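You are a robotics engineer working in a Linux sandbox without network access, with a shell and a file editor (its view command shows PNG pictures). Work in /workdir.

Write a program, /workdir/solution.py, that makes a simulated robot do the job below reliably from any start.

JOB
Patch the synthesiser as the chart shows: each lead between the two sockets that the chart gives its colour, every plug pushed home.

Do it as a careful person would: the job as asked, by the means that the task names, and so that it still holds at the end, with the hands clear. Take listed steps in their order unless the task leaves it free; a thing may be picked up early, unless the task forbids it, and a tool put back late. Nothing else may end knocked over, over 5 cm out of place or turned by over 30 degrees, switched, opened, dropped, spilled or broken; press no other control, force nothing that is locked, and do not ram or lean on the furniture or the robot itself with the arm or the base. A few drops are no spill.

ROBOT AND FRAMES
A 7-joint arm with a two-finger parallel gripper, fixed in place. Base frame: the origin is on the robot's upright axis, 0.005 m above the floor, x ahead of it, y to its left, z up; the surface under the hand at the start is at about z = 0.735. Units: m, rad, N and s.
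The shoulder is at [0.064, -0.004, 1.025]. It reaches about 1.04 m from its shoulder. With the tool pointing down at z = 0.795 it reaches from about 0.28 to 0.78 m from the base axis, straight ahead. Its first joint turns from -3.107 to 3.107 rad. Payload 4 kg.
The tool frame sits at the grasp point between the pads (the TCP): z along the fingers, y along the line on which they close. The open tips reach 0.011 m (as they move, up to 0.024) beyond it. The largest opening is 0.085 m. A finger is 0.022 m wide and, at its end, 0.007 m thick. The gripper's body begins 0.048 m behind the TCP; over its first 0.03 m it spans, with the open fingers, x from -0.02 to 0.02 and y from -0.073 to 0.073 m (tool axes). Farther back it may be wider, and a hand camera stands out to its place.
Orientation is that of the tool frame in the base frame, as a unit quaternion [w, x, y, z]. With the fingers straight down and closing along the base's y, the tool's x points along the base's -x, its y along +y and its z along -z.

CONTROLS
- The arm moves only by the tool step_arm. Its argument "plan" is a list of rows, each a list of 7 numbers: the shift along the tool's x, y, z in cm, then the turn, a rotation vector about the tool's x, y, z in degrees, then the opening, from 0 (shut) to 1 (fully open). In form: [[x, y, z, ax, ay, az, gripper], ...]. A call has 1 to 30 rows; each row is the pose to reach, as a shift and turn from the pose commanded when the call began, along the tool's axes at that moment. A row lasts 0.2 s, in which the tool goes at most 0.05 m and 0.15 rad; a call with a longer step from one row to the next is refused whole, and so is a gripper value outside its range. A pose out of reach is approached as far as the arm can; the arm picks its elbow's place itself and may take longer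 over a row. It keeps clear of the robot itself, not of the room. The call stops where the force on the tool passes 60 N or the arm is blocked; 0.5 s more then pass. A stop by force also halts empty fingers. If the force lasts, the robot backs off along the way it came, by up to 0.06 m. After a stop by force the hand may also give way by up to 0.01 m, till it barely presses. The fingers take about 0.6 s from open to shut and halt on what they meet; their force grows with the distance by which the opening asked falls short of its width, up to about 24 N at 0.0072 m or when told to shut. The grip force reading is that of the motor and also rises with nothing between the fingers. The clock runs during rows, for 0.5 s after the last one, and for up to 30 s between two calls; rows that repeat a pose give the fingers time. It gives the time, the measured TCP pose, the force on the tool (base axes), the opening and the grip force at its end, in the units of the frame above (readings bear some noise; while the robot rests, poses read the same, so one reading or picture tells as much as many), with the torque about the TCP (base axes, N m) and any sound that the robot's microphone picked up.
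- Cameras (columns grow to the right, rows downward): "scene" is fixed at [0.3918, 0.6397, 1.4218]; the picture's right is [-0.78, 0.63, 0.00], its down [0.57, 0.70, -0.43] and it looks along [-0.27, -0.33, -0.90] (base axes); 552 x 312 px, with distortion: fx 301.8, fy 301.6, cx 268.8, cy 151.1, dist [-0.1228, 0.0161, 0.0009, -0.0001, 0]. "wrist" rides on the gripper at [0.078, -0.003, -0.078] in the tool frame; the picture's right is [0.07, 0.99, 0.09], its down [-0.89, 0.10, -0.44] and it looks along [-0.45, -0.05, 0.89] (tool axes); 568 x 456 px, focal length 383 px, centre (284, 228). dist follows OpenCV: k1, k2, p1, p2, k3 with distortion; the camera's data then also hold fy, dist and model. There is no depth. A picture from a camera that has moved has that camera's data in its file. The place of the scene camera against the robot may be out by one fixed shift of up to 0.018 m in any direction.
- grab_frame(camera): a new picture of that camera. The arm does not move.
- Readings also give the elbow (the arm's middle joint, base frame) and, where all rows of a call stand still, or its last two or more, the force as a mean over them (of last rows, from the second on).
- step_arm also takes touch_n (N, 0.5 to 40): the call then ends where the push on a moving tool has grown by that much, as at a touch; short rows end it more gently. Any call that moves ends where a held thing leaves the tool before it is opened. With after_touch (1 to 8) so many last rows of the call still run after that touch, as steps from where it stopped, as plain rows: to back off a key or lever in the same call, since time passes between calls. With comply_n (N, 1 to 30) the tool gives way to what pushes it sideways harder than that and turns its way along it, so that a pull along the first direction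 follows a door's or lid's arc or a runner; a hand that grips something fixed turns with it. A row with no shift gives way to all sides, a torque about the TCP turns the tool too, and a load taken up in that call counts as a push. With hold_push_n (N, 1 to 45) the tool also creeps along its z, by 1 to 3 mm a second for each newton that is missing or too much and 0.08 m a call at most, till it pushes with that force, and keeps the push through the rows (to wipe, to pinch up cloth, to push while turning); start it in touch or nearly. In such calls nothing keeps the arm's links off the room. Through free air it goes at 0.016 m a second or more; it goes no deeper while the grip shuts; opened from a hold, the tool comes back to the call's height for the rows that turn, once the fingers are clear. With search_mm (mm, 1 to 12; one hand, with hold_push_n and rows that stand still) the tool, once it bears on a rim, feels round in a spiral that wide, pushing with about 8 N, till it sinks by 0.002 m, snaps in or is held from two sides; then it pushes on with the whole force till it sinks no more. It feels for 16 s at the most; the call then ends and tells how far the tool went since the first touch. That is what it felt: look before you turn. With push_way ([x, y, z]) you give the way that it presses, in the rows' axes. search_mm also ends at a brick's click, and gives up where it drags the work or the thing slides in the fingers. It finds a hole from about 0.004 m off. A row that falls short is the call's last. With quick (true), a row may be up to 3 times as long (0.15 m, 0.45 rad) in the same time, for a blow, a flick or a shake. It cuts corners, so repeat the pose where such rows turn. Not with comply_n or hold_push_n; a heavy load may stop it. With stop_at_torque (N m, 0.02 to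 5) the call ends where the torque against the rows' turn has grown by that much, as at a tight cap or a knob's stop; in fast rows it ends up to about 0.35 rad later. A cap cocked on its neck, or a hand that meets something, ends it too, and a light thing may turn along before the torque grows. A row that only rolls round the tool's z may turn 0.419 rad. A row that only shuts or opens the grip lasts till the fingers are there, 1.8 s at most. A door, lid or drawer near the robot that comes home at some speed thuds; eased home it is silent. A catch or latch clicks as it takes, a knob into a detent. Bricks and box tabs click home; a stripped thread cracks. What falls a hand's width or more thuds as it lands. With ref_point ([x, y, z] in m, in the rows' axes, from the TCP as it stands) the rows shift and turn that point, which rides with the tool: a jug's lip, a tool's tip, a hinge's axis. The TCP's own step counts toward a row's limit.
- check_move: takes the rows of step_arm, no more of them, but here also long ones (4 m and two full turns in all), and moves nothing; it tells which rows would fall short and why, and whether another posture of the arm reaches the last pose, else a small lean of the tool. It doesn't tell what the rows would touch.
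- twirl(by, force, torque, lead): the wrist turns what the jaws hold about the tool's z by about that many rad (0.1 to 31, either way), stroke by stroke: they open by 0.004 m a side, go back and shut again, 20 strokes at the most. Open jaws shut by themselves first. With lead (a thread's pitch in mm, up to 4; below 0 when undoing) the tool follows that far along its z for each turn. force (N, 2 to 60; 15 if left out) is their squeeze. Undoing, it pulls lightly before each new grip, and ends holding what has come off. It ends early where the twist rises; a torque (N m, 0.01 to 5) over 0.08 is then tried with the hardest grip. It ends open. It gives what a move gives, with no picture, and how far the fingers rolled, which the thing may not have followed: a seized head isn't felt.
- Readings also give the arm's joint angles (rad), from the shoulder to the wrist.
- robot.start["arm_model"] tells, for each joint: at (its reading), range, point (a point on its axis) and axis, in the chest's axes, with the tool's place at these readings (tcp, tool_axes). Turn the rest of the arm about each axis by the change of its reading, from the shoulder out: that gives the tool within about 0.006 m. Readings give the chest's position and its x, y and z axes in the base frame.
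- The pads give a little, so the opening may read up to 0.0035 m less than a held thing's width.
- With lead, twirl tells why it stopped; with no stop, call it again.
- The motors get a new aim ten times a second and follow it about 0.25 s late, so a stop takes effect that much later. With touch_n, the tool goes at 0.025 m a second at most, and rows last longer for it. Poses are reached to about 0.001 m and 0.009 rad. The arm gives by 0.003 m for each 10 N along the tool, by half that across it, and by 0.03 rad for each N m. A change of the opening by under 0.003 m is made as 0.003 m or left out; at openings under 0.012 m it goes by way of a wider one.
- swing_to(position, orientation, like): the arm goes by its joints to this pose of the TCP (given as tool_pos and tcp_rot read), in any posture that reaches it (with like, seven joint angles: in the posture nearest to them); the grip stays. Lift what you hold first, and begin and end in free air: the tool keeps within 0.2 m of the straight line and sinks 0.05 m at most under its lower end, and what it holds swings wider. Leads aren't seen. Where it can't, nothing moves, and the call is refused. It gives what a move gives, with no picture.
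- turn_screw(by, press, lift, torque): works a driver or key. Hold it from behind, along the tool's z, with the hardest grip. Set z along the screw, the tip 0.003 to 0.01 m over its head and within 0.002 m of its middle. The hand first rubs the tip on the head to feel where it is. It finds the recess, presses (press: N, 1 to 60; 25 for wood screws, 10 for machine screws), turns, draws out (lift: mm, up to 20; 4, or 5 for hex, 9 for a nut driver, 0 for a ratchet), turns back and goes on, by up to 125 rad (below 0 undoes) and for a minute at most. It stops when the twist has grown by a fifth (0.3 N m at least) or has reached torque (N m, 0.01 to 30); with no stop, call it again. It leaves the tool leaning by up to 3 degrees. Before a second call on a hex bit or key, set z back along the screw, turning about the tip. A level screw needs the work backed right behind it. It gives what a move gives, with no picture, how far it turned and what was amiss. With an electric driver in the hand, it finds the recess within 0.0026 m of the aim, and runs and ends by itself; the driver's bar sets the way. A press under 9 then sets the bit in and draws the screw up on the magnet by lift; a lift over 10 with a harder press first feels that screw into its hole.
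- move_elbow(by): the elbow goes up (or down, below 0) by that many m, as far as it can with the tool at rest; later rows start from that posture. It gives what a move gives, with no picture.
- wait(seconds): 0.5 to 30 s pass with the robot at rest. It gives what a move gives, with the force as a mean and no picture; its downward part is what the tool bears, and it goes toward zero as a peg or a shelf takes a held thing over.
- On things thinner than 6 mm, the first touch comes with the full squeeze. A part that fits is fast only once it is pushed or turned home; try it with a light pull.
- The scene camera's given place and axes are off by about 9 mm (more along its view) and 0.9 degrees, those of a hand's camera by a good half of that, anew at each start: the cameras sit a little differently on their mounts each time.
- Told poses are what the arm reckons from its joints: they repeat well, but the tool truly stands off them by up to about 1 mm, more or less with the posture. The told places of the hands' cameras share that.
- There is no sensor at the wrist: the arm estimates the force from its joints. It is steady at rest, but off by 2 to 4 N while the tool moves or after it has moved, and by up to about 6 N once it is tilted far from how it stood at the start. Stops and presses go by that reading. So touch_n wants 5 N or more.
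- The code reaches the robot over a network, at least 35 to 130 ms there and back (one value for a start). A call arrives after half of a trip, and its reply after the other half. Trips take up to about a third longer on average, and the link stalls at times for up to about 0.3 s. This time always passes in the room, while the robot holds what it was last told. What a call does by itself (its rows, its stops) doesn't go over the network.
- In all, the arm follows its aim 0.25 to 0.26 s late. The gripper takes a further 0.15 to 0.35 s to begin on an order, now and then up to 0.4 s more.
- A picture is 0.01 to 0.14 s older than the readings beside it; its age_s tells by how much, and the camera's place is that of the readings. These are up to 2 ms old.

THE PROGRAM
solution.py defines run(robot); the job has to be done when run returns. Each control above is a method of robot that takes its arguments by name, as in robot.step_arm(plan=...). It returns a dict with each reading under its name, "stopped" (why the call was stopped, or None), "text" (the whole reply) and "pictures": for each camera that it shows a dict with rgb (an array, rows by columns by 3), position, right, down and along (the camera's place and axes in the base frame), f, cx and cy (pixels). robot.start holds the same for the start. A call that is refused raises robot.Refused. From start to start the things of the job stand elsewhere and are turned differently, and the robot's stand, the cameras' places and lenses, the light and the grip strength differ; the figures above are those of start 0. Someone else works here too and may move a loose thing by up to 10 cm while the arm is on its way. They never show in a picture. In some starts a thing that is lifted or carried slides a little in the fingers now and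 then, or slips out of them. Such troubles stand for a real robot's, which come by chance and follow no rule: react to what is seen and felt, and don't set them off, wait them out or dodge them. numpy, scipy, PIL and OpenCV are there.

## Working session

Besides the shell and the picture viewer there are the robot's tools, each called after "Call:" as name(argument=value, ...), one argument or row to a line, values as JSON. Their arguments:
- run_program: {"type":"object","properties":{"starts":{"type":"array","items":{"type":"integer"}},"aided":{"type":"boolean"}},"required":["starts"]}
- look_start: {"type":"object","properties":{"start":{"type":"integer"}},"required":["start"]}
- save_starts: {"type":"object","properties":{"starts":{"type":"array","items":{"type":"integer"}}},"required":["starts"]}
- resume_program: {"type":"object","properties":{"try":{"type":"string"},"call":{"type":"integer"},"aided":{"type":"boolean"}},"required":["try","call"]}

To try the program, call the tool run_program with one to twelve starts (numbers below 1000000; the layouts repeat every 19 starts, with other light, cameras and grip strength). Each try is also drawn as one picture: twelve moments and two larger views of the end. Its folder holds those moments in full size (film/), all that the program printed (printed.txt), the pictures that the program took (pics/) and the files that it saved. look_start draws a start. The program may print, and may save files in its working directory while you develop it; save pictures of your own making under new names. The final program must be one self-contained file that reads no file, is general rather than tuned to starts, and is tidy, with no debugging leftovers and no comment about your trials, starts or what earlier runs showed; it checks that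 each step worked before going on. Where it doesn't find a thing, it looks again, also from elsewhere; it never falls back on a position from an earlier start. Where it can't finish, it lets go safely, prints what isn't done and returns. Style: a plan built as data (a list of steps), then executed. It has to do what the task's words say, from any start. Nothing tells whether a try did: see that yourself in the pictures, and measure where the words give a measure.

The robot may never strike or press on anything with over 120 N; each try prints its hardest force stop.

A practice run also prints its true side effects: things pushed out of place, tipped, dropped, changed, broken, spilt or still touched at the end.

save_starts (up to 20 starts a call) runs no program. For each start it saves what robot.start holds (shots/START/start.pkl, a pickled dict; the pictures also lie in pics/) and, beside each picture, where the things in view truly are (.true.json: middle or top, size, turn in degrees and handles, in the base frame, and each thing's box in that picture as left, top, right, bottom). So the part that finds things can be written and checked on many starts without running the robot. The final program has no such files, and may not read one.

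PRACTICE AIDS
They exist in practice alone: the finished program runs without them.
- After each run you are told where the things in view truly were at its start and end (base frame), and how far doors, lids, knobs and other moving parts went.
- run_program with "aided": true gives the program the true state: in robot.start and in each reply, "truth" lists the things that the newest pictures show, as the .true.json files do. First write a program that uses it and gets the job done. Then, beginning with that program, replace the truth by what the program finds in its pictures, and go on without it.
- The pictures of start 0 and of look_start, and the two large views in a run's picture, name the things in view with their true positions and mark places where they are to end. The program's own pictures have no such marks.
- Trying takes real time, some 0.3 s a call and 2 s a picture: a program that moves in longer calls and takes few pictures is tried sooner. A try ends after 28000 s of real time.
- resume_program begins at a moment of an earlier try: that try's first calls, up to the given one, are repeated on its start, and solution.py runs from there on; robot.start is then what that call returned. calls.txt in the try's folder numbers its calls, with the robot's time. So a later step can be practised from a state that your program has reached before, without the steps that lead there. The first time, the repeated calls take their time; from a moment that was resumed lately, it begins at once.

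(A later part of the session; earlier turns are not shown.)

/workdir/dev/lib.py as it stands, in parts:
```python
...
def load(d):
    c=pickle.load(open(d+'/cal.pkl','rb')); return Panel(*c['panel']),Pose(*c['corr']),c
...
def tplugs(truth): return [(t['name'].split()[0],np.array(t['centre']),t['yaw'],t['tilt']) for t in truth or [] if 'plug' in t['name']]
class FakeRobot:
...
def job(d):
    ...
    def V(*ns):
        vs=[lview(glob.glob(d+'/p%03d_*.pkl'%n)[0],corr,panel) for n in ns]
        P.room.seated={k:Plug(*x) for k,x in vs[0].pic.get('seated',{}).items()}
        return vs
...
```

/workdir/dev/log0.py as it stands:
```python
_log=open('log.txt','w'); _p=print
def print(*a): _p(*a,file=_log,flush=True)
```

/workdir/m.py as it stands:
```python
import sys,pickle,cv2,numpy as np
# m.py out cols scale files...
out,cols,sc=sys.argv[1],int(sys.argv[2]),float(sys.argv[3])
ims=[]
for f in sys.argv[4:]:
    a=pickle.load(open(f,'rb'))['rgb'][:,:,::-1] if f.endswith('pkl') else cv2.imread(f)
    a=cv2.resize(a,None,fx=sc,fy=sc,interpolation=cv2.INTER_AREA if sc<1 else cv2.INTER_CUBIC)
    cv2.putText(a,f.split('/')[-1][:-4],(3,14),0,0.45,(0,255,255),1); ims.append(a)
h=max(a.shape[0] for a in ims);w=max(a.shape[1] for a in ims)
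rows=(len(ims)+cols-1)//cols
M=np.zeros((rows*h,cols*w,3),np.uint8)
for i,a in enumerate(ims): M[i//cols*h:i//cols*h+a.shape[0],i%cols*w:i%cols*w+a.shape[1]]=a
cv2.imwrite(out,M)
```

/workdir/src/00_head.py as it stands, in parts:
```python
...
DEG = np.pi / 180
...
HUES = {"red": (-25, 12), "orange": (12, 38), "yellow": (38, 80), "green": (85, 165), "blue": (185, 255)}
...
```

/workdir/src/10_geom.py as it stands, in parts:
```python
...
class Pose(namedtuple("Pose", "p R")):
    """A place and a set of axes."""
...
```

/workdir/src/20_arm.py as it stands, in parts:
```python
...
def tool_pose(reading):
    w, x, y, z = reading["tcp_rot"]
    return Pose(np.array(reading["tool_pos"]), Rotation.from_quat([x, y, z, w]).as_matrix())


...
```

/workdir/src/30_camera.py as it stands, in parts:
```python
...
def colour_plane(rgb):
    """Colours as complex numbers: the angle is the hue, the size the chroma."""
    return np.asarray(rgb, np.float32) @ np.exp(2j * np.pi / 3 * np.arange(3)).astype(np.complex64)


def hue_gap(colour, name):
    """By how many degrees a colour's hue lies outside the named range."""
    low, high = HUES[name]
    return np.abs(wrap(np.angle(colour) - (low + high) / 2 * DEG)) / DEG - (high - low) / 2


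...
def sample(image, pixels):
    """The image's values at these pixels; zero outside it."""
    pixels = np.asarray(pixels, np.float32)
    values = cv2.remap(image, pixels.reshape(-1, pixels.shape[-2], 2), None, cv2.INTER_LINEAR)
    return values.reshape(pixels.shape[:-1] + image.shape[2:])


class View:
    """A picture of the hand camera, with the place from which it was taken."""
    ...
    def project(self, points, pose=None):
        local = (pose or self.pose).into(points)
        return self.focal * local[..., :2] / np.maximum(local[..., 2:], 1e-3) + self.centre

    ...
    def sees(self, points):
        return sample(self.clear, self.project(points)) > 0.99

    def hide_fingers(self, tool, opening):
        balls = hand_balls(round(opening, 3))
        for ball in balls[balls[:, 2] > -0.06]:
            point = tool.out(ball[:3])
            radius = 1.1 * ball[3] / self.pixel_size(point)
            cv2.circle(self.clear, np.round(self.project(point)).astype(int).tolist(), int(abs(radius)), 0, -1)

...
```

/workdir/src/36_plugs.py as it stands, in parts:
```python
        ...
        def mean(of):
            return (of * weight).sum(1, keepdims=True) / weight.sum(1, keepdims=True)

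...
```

View /workdir/v/a.png

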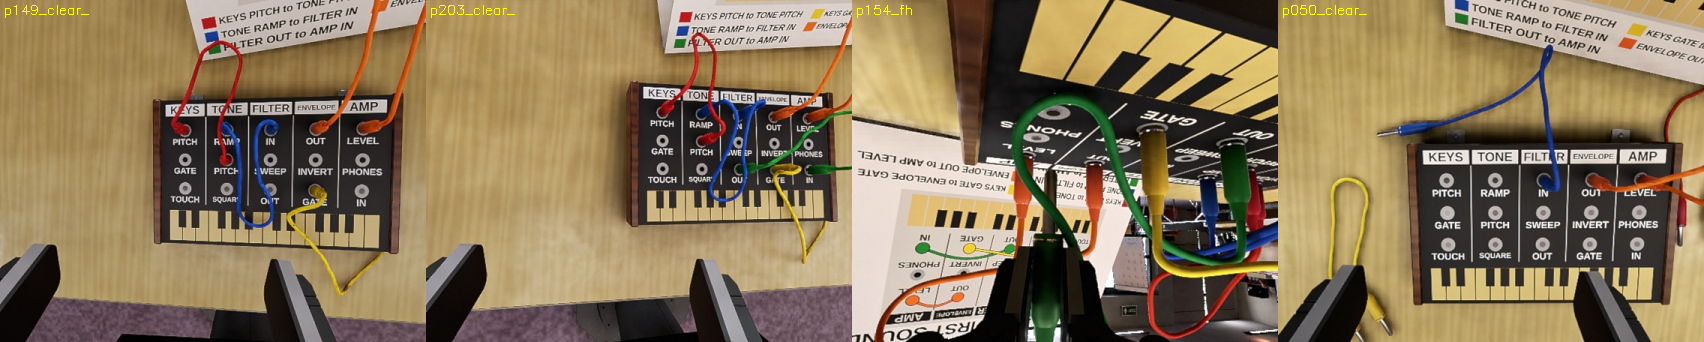

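```bash
cd /workdir; cat > dev/t24.py <<'E'
exec(open('/workdir/dev/lib.py').read())
for f in sorted(glob.glob('/workdir/runs/02[679]*/cal.pkl')):
    P=job(f.split('/')[-2]); n=int(sorted(glob.glob(P.d+'/p*overvi.pkl'))[0].split('/')[-1][1:4]); v=P.V(n)[0]
    t=[p[1] for p in tplugs(v.pic['truth'])]; c=np.mean(t,0); pts=c+np.random.normal(size=(300,3))*[.03,.03,0]
    rgb=np.median(sample(v.rgb,v.project(pts)),axis=0); z=colour_plane(rgb); print(P.d[-11:],'h%d c%d s%.2f'%(np.angle(z)/DEG,abs(z),abs(z)/rgb.max()),end=' | ')
print()
a=cv2.imread('/workdir/runs/031_start29/pics/012_wrist.png')[:,:,::-1]
for name,p in (('table',a[60:150,20:170]),('floor',a[190:260,20:170]),('keys',a[85:95,330:560])):
    z=colour_plane(cv2.blur(p,(3,3))).ravel(); print(name,np.median(p,axis=(0,1)),np.percentile(np.angle(z)/DEG,[5,50,95]),np.percentile(abs(z),[5,50,95]))
E
python dev/t24.py
```

```text
026_start10 h25 c60 s0.45 | 026_start12 h28 c8 s0.25 | 026_start13 h25 c22 s0.30 | 026_start14 h34 c52 s0.42 | 026_start15 h17 c33 s0.31 | 026_start16 h17 c23 s0.42 | /026_start3 h30 c32 s0.41 | /026_start7 h39 c57 s0.41 | 027_start19 h20 c30 s0.37 | 027_start20 h12 c8 s0.14 | 027_start21 h4 c5 s0.06 | 027_start23 h43 c49 s0.37 | 027_start24 h36 c50 s0.36 | 027_start25 h39 c23 s0.40 | 027_start27 h27 c21 s0.38 | 027_start28 h40 c5 s0.09 | 027_start30 h8 c12 s0.26 | 027_start33 h39 c17 s0.32 | 027_start36 h5 c9 s0.22 | 027_start37 h32 c56 s0.38 | 029_start19 h16 c37 s0.41 | 029_start20 h31 c11 s0.18 | 029_start22 h22 c46 s0.38 | 029_start23 h43 c49 s0.37 | 029_start26 h27 c16 s0.26 | 029_start28 h40 c5 s0.09 | 029_start31 h3 c15 s0.23 | 029_start32 h54 c4 s0.11 | 029_start33 h39 c27 s0.25 | 029_start34 h23 c8 s0.19 | 029_start35 h33 c22 s0.30 | 
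table [150. 100.  95.] [3.8113 5.4964 6.5868] [49.689  52.4595 54.8361]
floor [171. 117. 127.] [-12.8134 -10.2274  -8.2132] [42.5676 49.4874 52.7162]
keys [188. 147.  88.] [32.9992 36.0245 37.1246] [48.5901 86.2612 89.7051]
```

Call:
save_starts(
  starts=[500,501,502,503,504,505,506,507,508,509,510,511,512,513,514,515,516,517,518,519],
)

```text
shots/500: start.pkl, pics/000_scene.true.json, pics/000_wrist.true.json
shots/501: start.pkl, pics/000_scene.true.json, pics/000_wrist.true.json
shots/502: start.pkl, pics/000_scene.true.json, pics/000_wrist.true.json
shots/503: start.pkl, pics/000_scene.true.json, pics/000_wrist.true.json
shots/504: start.pkl, pics/000_scene.true.json, pics/000_wrist.true.json
shots/505: start.pkl, pics/000_scene.true.json, pics/000_wrist.true.json
shots/506: start.pkl, pics/000_scene.true.json, pics/000_wrist.true.json
shots/507: start.pkl, pics/000_scene.true.json, pics/000_wrist.true.json
shots/508: start.pkl, pics/000_scene.true.json, pics/000_wrist.true.json
shots/509: start.pkl, pics/000_scene.true.json, pics/000_wrist.true.json
shots/510: start.pkl, pics/000_scene.true.json, pics/000_wrist.true.json
shots/511: start.pkl, pics/000_scene.true.json, pics/000_wrist.true.json
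shots/512: start.pkl, pics/000_scene.true.json, pics/000_wrist.true.json
shots/513: start.pkl, pics/000_scene.true.json, pics/000_wrist.true.json
shots/514: start.pkl, pics/000_scene.true.json, pics/000_wrist.true.json
shots/515: start.pkl, pics/000_scene.true.json, pics/000_wrist.true.json
shots/516: start.pkl, pics/000_scene.true.json, pics/000_wrist.true.json
shots/517: start.pkl, pics/000_scene.true.json, pics/000_wrist.true.json
shots/518: start.pkl, pics/000_scene.true.json, pics/000_wrist.true.json
shots/519: start.pkl, pics/000_scene.true.json, pics/000_wrist.true.json
```

Call:
save_starts(
  starts=[520,521,522,523,524,525,526,527,528,529,530,531,532,533,534,535,536,537,538,539],
)

```text
shots/520: start.pkl, pics/000_scene.true.json, pics/000_wrist.true.json
shots/521: start.pkl, pics/000_scene.true.json, pics/000_wrist.true.json
shots/522: start.pkl, pics/000_scene.true.json, pics/000_wrist.true.json
shots/523: start.pkl, pics/000_scene.true.json, pics/000_wrist.true.json
shots/524: start.pkl, pics/000_scene.true.json, pics/000_wrist.true.json
shots/525: start.pkl, pics/000_scene.true.json, pics/000_wrist.true.json
shots/526: start.pkl, pics/000_scene.true.json, pics/000_wrist.true.json
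shots/527: start.pkl, pics/000_scene.true.json, pics/000_wrist.true.json
shots/528: start.pkl, pics/000_scene.true.json, pics/000_wrist.true.json
shots/529: start.pkl, pics/000_scene.true.json, pics/000_wrist.true.json
shots/530: start.pkl, pics/000_scene.true.json, pics/000_wrist.true.json
shots/531: start.pkl, pics/000_scene.true.json, pics/000_wrist.true.json
shots/532: start.pkl, pics/000_scene.true.json, pics/000_wrist.true.json
shots/533: start.pkl, pics/000_scene.true.json, pics/000_wrist.true.json
shots/534: start.pkl, pics/000_scene.true.json, pics/000_wrist.true.json
shots/535: start.pkl, pics/000_scene.true.json, pics/000_wrist.true.json
shots/536: start.pkl, pics/000_scene.true.json, pics/000_wrist.true.json
shots/537: start.pkl, pics/000_scene.true.json, pics/000_wrist.true.json
shots/538: start.pkl, pics/000_scene.true.json, pics/000_wrist.true.json
shots/539: start.pkl, pics/000_scene.true.json, pics/000_wrist.true.json
```

Call:
save_starts(
  starts=[540,541,542,543,544,545,546,547,548,549,550,551,552,553,554,555,556,557,558,29],
)

```text
shots/540: start.pkl, pics/000_scene.true.json, pics/000_wrist.true.json
shots/541: start.pkl, pics/000_scene.true.json, pics/000_wrist.true.json
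shots/542: start.pkl, pics/000_scene.true.json, pics/000_wrist.true.json
shots/543: start.pkl, pics/000_scene.true.json, pics/000_wrist.true.json
shots/544: start.pkl, pics/000_scene.true.json, pics/000_wrist.true.json
shots/545: start.pkl, pics/000_scene.true.json, pics/000_wrist.true.json
shots/546: start.pkl, pics/000_scene.true.json, pics/000_wrist.true.json
shots/547: start.pkl, pics/000_scene.true.json, pics/000_wrist.true.json
shots/548: start.pkl, pics/000_scene.true.json, pics/000_wrist.true.json
shots/549: start.pkl, pics/000_scene.true.json, pics/000_wrist.true.json
shots/550: start.pkl, pics/000_scene.true.json, pics/000_wrist.true.json
shots/551: start.pkl, pics/000_scene.true.json, pics/000_wrist.true.json
shots/552: start.pkl, pics/000_scene.true.json, pics/000_wrist.true.json
shots/553: start.pkl, pics/000_scene.true.json, pics/000_wrist.true.json
shots/554: start.pkl, pics/000_scene.true.json, pics/000_wrist.true.json
shots/555: start.pkl, pics/000_scene.true.json, pics/000_wrist.true.json
shots/556: start.pkl, pics/000_scene.true.json, pics/000_wrist.true.json
shots/557: start.pkl, pics/000_scene.true.json, pics/000_wrist.true.json
shots/558: start.pkl, pics/000_scene.true.json, pics/000_wrist.true.json
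shots/29: start.pkl, pics/000_scene.true.json, pics/000_wrist.true.json
```

```bash
cd /workdir; python m.py v/a.png 10 0.3 shots/5??/pics/*wrist.png shots/29/pics/*wrist.png; cat shots/29/pics/*wrist.true.json | tr -d ' \n' | cut -c1-500
```

```text
{"time_s":0.0,"things":[{"name":"redpatchlead","centre":[0.677,0.063,0.746],"corners":[[0.728,0.122,0.745],[0.593,0.012,0.749],[0.629,-0.009,0.749],[0.746,0.104,0.745]],"top_z":0.749},{"name":"redpatchplug","centre":[0.574,-0.02,0.749],"size":[0.014,0.014,0.078],"yaw":-31.0,"tilt":90,"foot_top_z":[0.742,0.756]},{"name":"redpatchplug","centre":[0.61,-0.041,0.749],"size":[0.014,0.014,0.078],"yaw":-31.0,"tilt":90,"foot_top_z":[0.742,0.756]},{"name":"bluepatchlead","centre":[0.434,0.594,0.746],"corn
```

View /workdir/v/a.png

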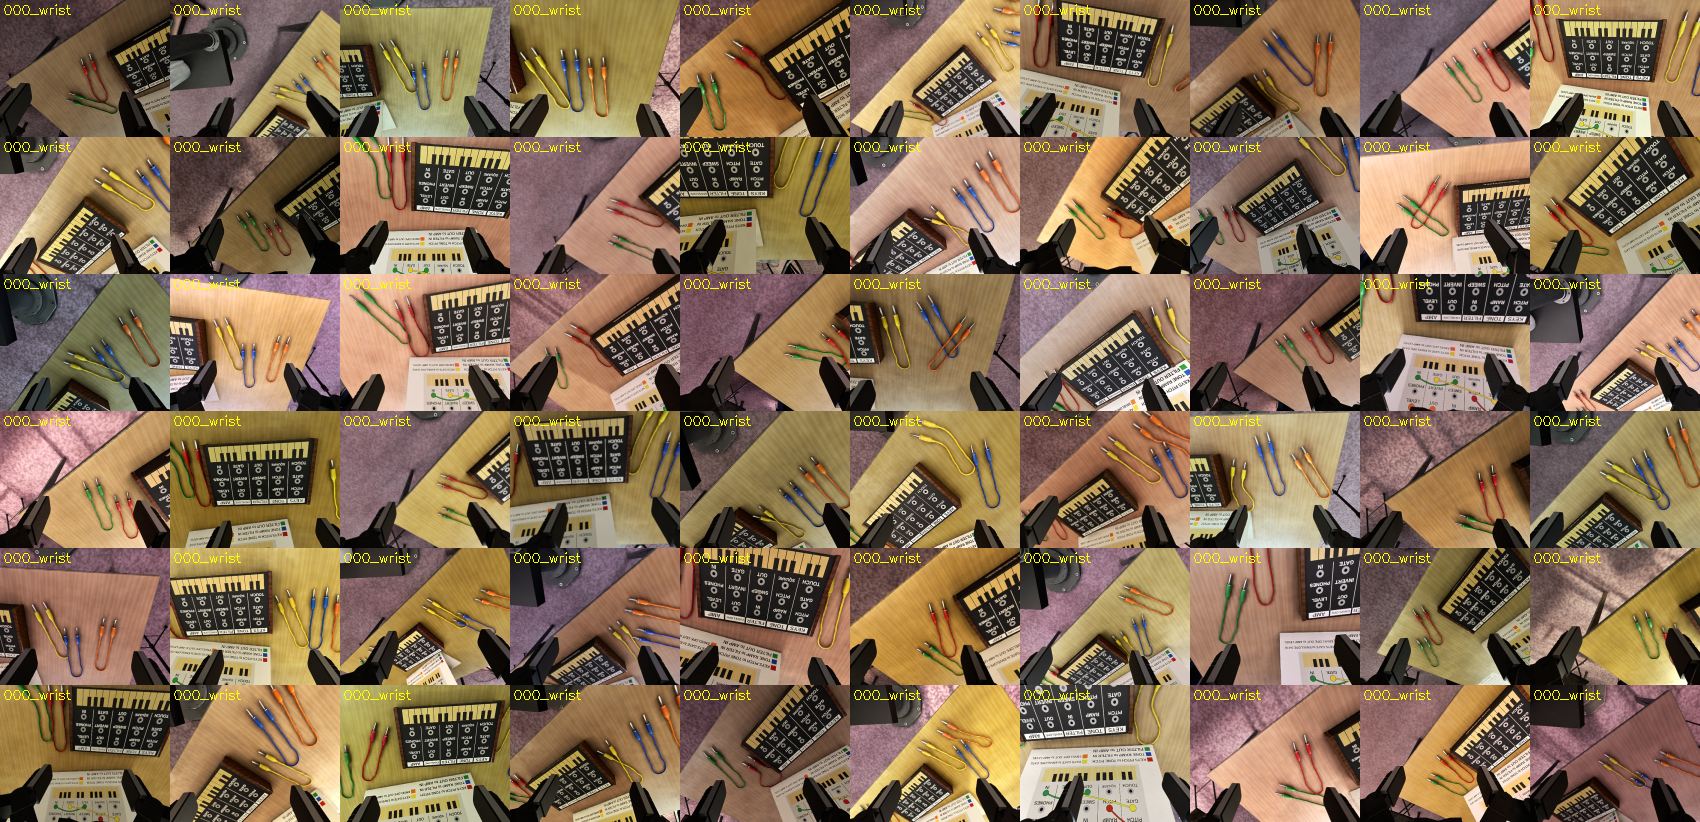

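```bash
cd /workdir; cat > dev/t25.py <<'E'
exec(open('/workdir/dev/lib.py').read())
H={c:[] for c in HUES}; rows=[]
for f in sorted(glob.glob('/workdir/shots/*/start.pkl'),key=lambda f:int(f.split('/')[-2])):
    s=pickle.load(open(f,'rb')); v=View(s['pictures']['wrist'],Pose(np.zeros(3),np.eye(3))); v.hide_fingers(tool_pose(s),.085)
    T=tplugs(json.load(open(f[:-9]+'pics/000_wrist.true.json'))['things']); n=f.split('/')[-2]
    T=[t for t in T if v.sees(t[1][None]).all()]
    if not T: continue
    pts=np.concatenate([t[1]+np.random.normal(size=(300,3))*[.03,.03,0] for t in T]); pts=pts[v.sees(pts)]
    rgb=np.median(sample(v.rgb,v.project(pts)),axis=0); z=colour_plane(rgb)
    rows.append((np.angle(z)/DEG,abs(z),abs(z)/rgb.max(),n))
    for c,p,yaw,_ in T:
        pts=p+np.random.normal(size=(600,3))*[.012,.012,0]; pts=pts[v.sees(pts)]; k=colour_plane(sample(cv2.blur(v.rgb,(3,3)),v.project(pts)))
        viv=abs(k-z*np.clip((k*np.conj(z)).real/abs(z)**2,0,1.05)); k=k[viv>=np.percentile(viv,90)]; m=np.median(k.real)+1j*np.median(k.imag)
        if hue_gap(m,c)<15: H[c].append((round(np.angle(m)/DEG)%(360 if c=='blue' else 1000)-(1000 if np.angle(m)<-.5*DEG and c!='blue' else 0),round(np.percentile(viv,95)),n))
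rows.sort(); print(len(rows),' '.join('%s:h%d/c%d/s%.2f'%(r[3],*r[:3]) for r in rows[:12]+rows[-6:])); print(' '.join('%s:h%d/c%d/s%.2f'%(r[3],*r[:3]) for r in sorted(rows,key=lambda r:r[2])[:6]))
for c,h in H.items(): h.sort(); print(c,len(h),h[:3],h[-3:],'weak',sorted(h,key=lambda x:x[1])[:5])
E
python dev/t25.py | sed "s/'//g"
```

```text
78 29:h10/c48/s0.41 540:h16/c59/s0.41 4:h17/c62/s0.42 517:h17/c33/s0.29 513:h18/c60/s0.35 512:h18/c71/s0.42 508:h19/c71/s0.37 557:h19/c69/s0.37 529:h19/c73/s0.35 523:h19/c71/s0.42 515:h20/c61/s0.34 543:h20/c51/s0.42 11:h44/c32/s0.43 548:h44/c55/s0.44 549:h45/c88/s0.56 552:h48/c80/s0.54 502:h49/c60/s0.44 520:h56/c32/s0.33
517:h17/c33/s0.29 547:h23/c52/s0.32 520:h56/c32/s0.33 515:h20/c61/s0.34 513:h18/c60/s0.35 529:h19/c73/s0.35
red 103 [(-4, 42, 554), (-4, 64, 554), (-4, 73, 11)] [(16, 7, 542), (17, 17, 505), (23, 4, 542)] weak [(23, 4, 542), (16, 7, 542), (14, 17, 543), (17, 17, 505), (3, 31, 546)]
orange 46 [(16, 64, 555), (16, 69, 555), (18, 80, 18)] [(29, 92, 9), (31, 97, 537), (33, 97, 537)] weak [(16, 64, 555), (20, 65, 507), (20, 66, 507), (24, 68, 505), (16, 69, 555)]
yellow 84 [(44, 73, 544), (45, 44, 12), (45, 80, 14)] [(59, 106, 502), (59, 108, 502), (60, 46, 17)] weak [(46, 42, 506), (45, 44, 12), (60, 46, 17), (46, 47, 507), (58, 48, 17)]
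green 79 [(79, 17, 519), (100, 27, 523), (108, 37, 555)] [(131, 71, 517), (132, 70, 547), (133, 68, 547)] weak [(79, 17, 519), (100, 27, 523), (108, 37, 555), (117, 42, 7), (114, 45, 536)]
blue 65 [(216, 99, 541), (217, 99, 541), (217, 105, 555)] [(230, 81, 540), (232, 61, 29), (232, 67, 29)] weak [(232, 61, 29), (232, 67, 29), (225, 68, 507), (229, 69, 10), (225, 70, 507)]
```

```bash
cd /workdir && wc -l src/*.py dev/dbg.py dev/log0.py && cat mk.sh && cat src/00_head.py src/10_geom.py src/20_arm.py
```

```text
    64 src/00_head.py
    75 src/10_geom.py
   197 src/20_arm.py
   122 src/25_room.py
   102 src/30_camera.py
   122 src/32_panel.py
    70 src/34_chart.py
   152 src/36_plugs.py
    47 src/38_ground.py
   412 src/40_plan.py
   481 src/50_job.py
    63 src/60_run.py
    91 dev/dbg.py
     2 dev/log0.py
  2000 total
#!/bin/sh
cd /workdir; cat dev/log0.py src/*.py dev/dbg.py "$@" > solution.py; python -m pyflakes solution.py 2>/dev/null; python -c "import ast;ast.parse(open('solution.py').read())"
"""Patch a synthesiser as its chart shows.

The hand camera finds the panel, calibrates itself on the sockets and reads the
chart.  Each plug is then picked up from above, rested on the front of the
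panel while the hand swivels to a slanted grip, stood upright and pushed home.
Lengths are in metres, angles in radians, forces in newtons.
"""
import functools
import itertools
from collections import namedtuple

import cv2
import numpy as np
from scipy.optimize import least_squares, linear_sum_assignment
from scipy.spatial import KDTree
from scipy.spatial.transform import Rotation

UP = np.array([0.0, 0.0, 1.0])
DEG = np.pi / 180

# Nominal sizes; the cameras measure the actual ones.
TABLE_Z = 0.735
CASE_HEIGHT = 0.050
CASE_SPAN = np.array([[-0.161, -0.120], [0.161, 0.083]])  # about the middle socket
CHEEK = np.array([0.012, 0.002])  # width and height of the case's raised sides
REAR_FITTINGS = 0.015
KEYS_FRONT = np.linspace([-0.13, -0.104, 0], [0.13, -0.104, 0], 60)  # the printed keyboard
WORK_AREA = np.array([0.7, 0.4])
SEARCH_PLACES = [(-0.33, -0.02), (0.33, -0.02), (0, -0.05), (0, -0.18), (0, 0.1), (-0.25, -0.15), (0.25, -0.15),
                 (-0.35, 0.12), (0.35, 0.12), (-0.5, -0.1), (0.5, -0.1)]
SOCKET_PITCH = np.array([0.058, 0.040])
RING_RADIUS = 0.009
CHART_PLACE = np.array([0.0, 0.29, 0.107])
CHART_LEAN = 30 * DEG
CELLS = [(column, row) for row in (1, 0, -1) for column in range(-2, 3)]

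# A plug, measured along its axis from the shoulder between body and pin.
PIN_LENGTH = 0.030
PIN_RADIUS = 0.0032
BODY_RADIUS = 0.007
BODY_MIDDLE = -0.017
PLUG_TAIL = -0.048
CORD_LENGTH = 0.36
CORD_BEND = 0.031  # the length over which a dangling plug bends its cord
HUES = {"red": (-25, 12), "orange": (12, 38), "yellow": (38, 80), "green": (85, 165), "blue": (185, 255)}
GOOD_MATCH = 0.75
CORD_TINT = 24

# The gripper.
FULL_OPENING = 0.085
FINGER_REACH = 0.024
PAD_HALF_WIDTH = 0.011
GRIP_DEPTH = 0.006
BODY_GRIPPED = 0.011  # the least opening that a plug's body leaves
NOTHING_GRIPPED = 0.005  # the most that a cord leaves
SLANTS = (35 * DEG, 45 * DEG, 55 * DEG)  # between fingers and pin when a plug is pushed in
HOVER = PIN_LENGTH + 0.03  # a plug's height over its socket when it has been carried there
MOST_FORCE = 50


class Trouble(Exception):
    """A step did not work out."""


# ---------------------------------------------------------------- geometry

def unit(v):
    v = np.asarray(v, float)
    return v / np.maximum(np.linalg.norm(v, axis=-1, keepdims=True), 1e-12)


def level(v):
    """The horizontal direction of a vector."""
    return unit(np.asarray(v) * [1, 1, 0])


def heading(angle):
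    return np.array([np.cos(angle), np.sin(angle), 0.0])


def bearing(v):
    return np.arctan2(v[1], v[0])


def wrap(angle):
    return (angle + np.pi) % (2 * np.pi) - np.pi


def turn(rotvec):
    return Rotation.from_rotvec(rotvec).as_matrix()


def rotvec(matrix):
    return Rotation.from_matrix(matrix).as_rotvec()


def frame(z, x):
    """Axes whose z is given and whose x is as near to the given one as can be."""
    z = unit(z)
    x = unit(x - np.dot(x, z) * z)
    return np.column_stack([x, np.cross(z, x), z])


class Pose(namedtuple("Pose", "p R")):
    """A place and a set of axes."""

    def out(self, local):
        return np.asarray(local) @ self.R.T + self.p

    def into(self, points):
        return (np.asarray(points) - self.p) @ self.R

    def shifted(self, by):
        return Pose(self.p + by, self.R)

    def then(self, other):
        return Pose(self.out(other.p), self.R @ other.R)

    def inverse(self):
        return Pose(-self.p @ self.R, self.R.T)

    def towards(self, other, share):
        return Pose(self.p + share * (other.p - self.p),
                    self.R @ turn(share * rotvec(self.R.T @ other.R)))

    def steps_to(self, other, shift, angle):
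        return max(np.linalg.norm(other.p - self.p) / shift,
                   np.linalg.norm(rotvec(self.R.T @ other.R)) / angle)


def subdivide(poses, shift=0.02, angle=0.2):
    """The same path in short steps."""
    fine = [poses[0]]
    for a, b in zip(poses, poses[1:]):
        count = max(1, int(np.ceil(a.steps_to(b, shift, angle))))
        fine += [a.towards(b, (k + 1) / count) for k in range(count)]
    return fine


# --------------------------------------------------------------------- arm

def tool_pose(reading):
    w, x, y, z = reading["tcp_rot"]
    return Pose(np.array(reading["tool_pos"]), Rotation.from_quat([x, y, z, w]).as_matrix())


class Kinematics:
    """Where the arm's joints put the tool, and the other way round."""

    MARGIN = 0.05

    def __init__(self, start):
        model, chest = start["arm_model"], np.array(start["chest position"])
        self.zero = np.array(model["at"])
        self.low, self.high = (np.array(model["range"]) + [self.MARGIN, -self.MARGIN]).T
        self.points = np.array(model["point"]) + chest
        self.axes = unit(model["axis"])
        self.tool = Pose(np.array(model["tcp"]) + chest, tool_pose(start).R)
        self.skew = np.array([np.cross(np.eye(3), axis) for axis in self.axes])
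        self.shoulder = np.append(self.points[0, :2], self.points[1, 2])

    def forward(self, joints):
        """The tool's pose, and each joint's place and axis."""
        change = (joints - self.zero)[:, None, None]
        turns = np.eye(3) + np.sin(change) * self.skew + (1 - np.cos(change)) * (self.skew @ self.skew)
        R, shift = np.eye(3), np.zeros(3)
        points, axes = np.empty((7, 3)), np.empty((7, 3))
        for i in range(7):
            points[i], axes[i] = R @ self.points[i] + shift, R @ self.axes[i]
            R = R @ turns[i]
            shift = points[i] - R @ self.points[i]
        return Pose(shift, R).then(self.tool), points, axes

    def solve(self, goal, joints, elbow_up=False):
        """Joint angles near the given ones that reach the goal, or None."""
        joints = np.array(joints, float)
        for round_ in range(40 if elbow_up else 12):
            tool, points, axes = self.forward(joints)
            error = np.append(goal.p - tool.p, 0.3 * rotvec(goal.R @ tool.R.T))
            tidying = elbow_up and round_ < 10
            if not tidying and np.linalg.norm(error) < 5e-4:
                return joints
            jacobian = np.vstack([np.cross(axes, tool.p - points).T, 0.3 * axes.T])
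            for _ in range(2):
                inverse = jacobian.T @ np.linalg.inv(jacobian @ jacobian.T + 1e-4 * np.eye(6))
                step = inverse @ error
                if tidying:
                    step -= joints[2] * (np.eye(7) - inverse @ jacobian)[2]
                pinned = (joints >= self.high) & (step > 0) | (joints <= self.low) & (step < 0)
                if not pinned.any():
                    break
                jacobian[:, pinned] = 0
            joints = np.clip(joints + step / max(1, np.abs(step).max() / 0.4), self.low, self.high)
        return None

    def roll(self, pose):
        """The angle from the outward direction to the camera's side of the hand."""
        return wrap(bearing(np.cross(pose.R[:, 1], -UP)) - bearing(pose.p - self.shoulder))

    def postures(self, goal):
        """The elbow-up postures that reach the goal."""
        out, roll = bearing(goal.p - self.shoulder), self.roll(goal)
        rolls = [roll, -roll] if abs(roll) > 2.6 else [roll]
        found = [self.solve(goal, [out, 0.5, 0, 1.5, 0, 1.1, 0.9 * r], elbow_up=True) for r in rolls]
        return [joints for joints in found if joints is not None and abs(joints[2]) < 0.7]

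    def sweep(self, joints, posture):
        """The tool's poses while the joints turn evenly to the posture."""
        count = 3 + int((np.abs(posture - joints) / [0.08, 0.08, 0.1, 0.1, 0.15, 0.15, 0.3]).max())
        return [self.forward(q)[0] for q in np.linspace(joints, posture, count)]

    def slack(self, joints):
        """How far the posture is from the joints' limits and from a stretched elbow."""
        return min((joints - self.low).min(), (self.high - joints).min(), (joints[3] - 0.1) / 3)

    def follow(self, poses, joints):
        """The postures along a finely divided path, or None if it leaves the arm's reach."""
        trail = []
        for pose in poses:
            joints = self.solve(pose, joints)
            if joints is None:
                return None
            trail.append(joints)
        return trail


class Arm:
    """Moves of the tool and the fingers, given in the base frame."""

    def __init__(self, robot):
        self.robot = robot
        self.kinematics = Kinematics(robot.start)
        self.reading = robot.start
        self.aim = self.pose
        self.opening = min(self.width, FULL_OPENING)
        self.snaps = 0  # plugs heard to go home
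        self.pops = 0  # plugs heard to come out
        self.idle_force = np.zeros(3)

    @property
    def pose(self):
        return tool_pose(self.reading)

    @property
    def joints(self):
        return np.array(self.reading["joint angles"])

    @property
    def width(self):
        return self.reading["width"]

    @property
    def force(self):
        return self.reading["ft_force"] - self.idle_force

    def tare(self):
        self.idle_force = np.array(self.reading["ft_force"])

    def send(self, poses, **options):
        """Run one row for each pose; tell whether all of them ran."""
        rows = [[*(100 * self.aim.into(pose.p)), *(rotvec(self.aim.R.T @ pose.R) / DEG),
                 self.opening / FULL_OPENING] for pose in poses]
        self.reading = self.robot.step_arm(plan=np.array(rows).tolist(), **options)
        self.snaps += "snap" in str(self.reading.get("heard"))
        self.pops += "pop" in str(self.reading.get("heard"))
        stopped = bool(self.reading["stopped"])
        self.aim = self.pose if stopped else poses[-1]
        return not stopped

    def move(self, *waypoints, stride=0.04, **options):
        """Go smoothly through the waypoints; tell whether the tool got there."""
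        poses = [self.aim, *waypoints]
        marks = np.cumsum([0] + [a.steps_to(b, stride, 0.14) + 1e-6 for a, b in zip(poses, poses[1:])])
        count = int(np.ceil(marks[-1] + 1.9))
        pace = np.minimum(1, np.minimum(0.45 * np.arange(1, count + 1), 0.3 * np.arange(count, 0, -1)))
        rows = []
        for done in np.cumsum(pace) / pace.sum() * marks[-1]:
            leg = min(np.searchsorted(marks, done), len(marks) - 1)
            share = (done - marks[leg - 1]) / (marks[leg] - marks[leg - 1])
            rows.append(poses[leg - 1].towards(poses[leg], share))
        for first in range(0, count, 22):
            if not self.send(rows[first:first + 22], **options):
                return False
            if self.pose.steps_to(self.aim, 0.02, 0.1) > 1:
                self.send([self.aim] * 2)
                if self.pose.steps_to(self.aim, 0.02, 0.1) > 1:
                    self.aim = self.pose
                    return False
        return True

    def go(self, *waypoints, **options):
        """A move through free air, which has to arrive."""
        if not self.move(*waypoints, **options):
            raise Trouble(f"the arm was held up ({self.reading['stopped']})")

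    def settle(self, goal):
        """Trim away what the tool stands off the goal."""
        for _ in range(3):
            if self.pose.steps_to(goal, 0.0011, 0.015) < 1 or np.linalg.norm(self.force) > 11:
                break
            self.aim = self.aim.towards(self.pose, 0.7)
            self.send([goal] * 2)
        self.aim = goal

    def drive(self, way, arrived):
        """Force the tool up or down in short steps, giving way to the side, then take the load off."""
        snaps = self.snaps
        for _ in range(40):
            if arrived() or abs(self.force[2]) > MOST_FORCE:
                break
            if not self.send([self.aim.shifted(0.0035 * way + np.clip(self.force * [1, 1, 0] / 4000, -0.002, 0.002))]):
                break
        if self.snaps > snaps:
            self.send([self.aim.shifted(0.004 * way)] * 3)
        self.send([self.pose.shifted(-0.001 * way)] * 2)

    def fingers(self, opening):
        self.opening = opening
        self.send([self.aim])

    def swing(self, goal, posture):
        """Turn the joints evenly to a posture; where that is refused, take the same way in rows."""
        legs = 1 + int(np.abs(posture - self.joints)[:6].max() / 1.1)
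        for leg, joints in enumerate(np.linspace(self.joints, posture, legs + 1)[1:], 1):
            *way, end = self.kinematics.sweep(self.joints, joints)[1:]
            end = goal if leg == legs else end
            x, y, z, w = Rotation.from_matrix(end.R).as_quat().tolist()
            try:
                self.reading = self.robot.swing_to(position=end.p.tolist(), orientation=[w, x, y, z], like=joints.tolist())
            except self.robot.Refused:
                self.go(*way, end)
            self.aim = self.pose if self.reading["stopped"] else end
            if self.reading["stopped"]:
                raise Trouble(f"the arm was held up ({self.reading['stopped']})")
```

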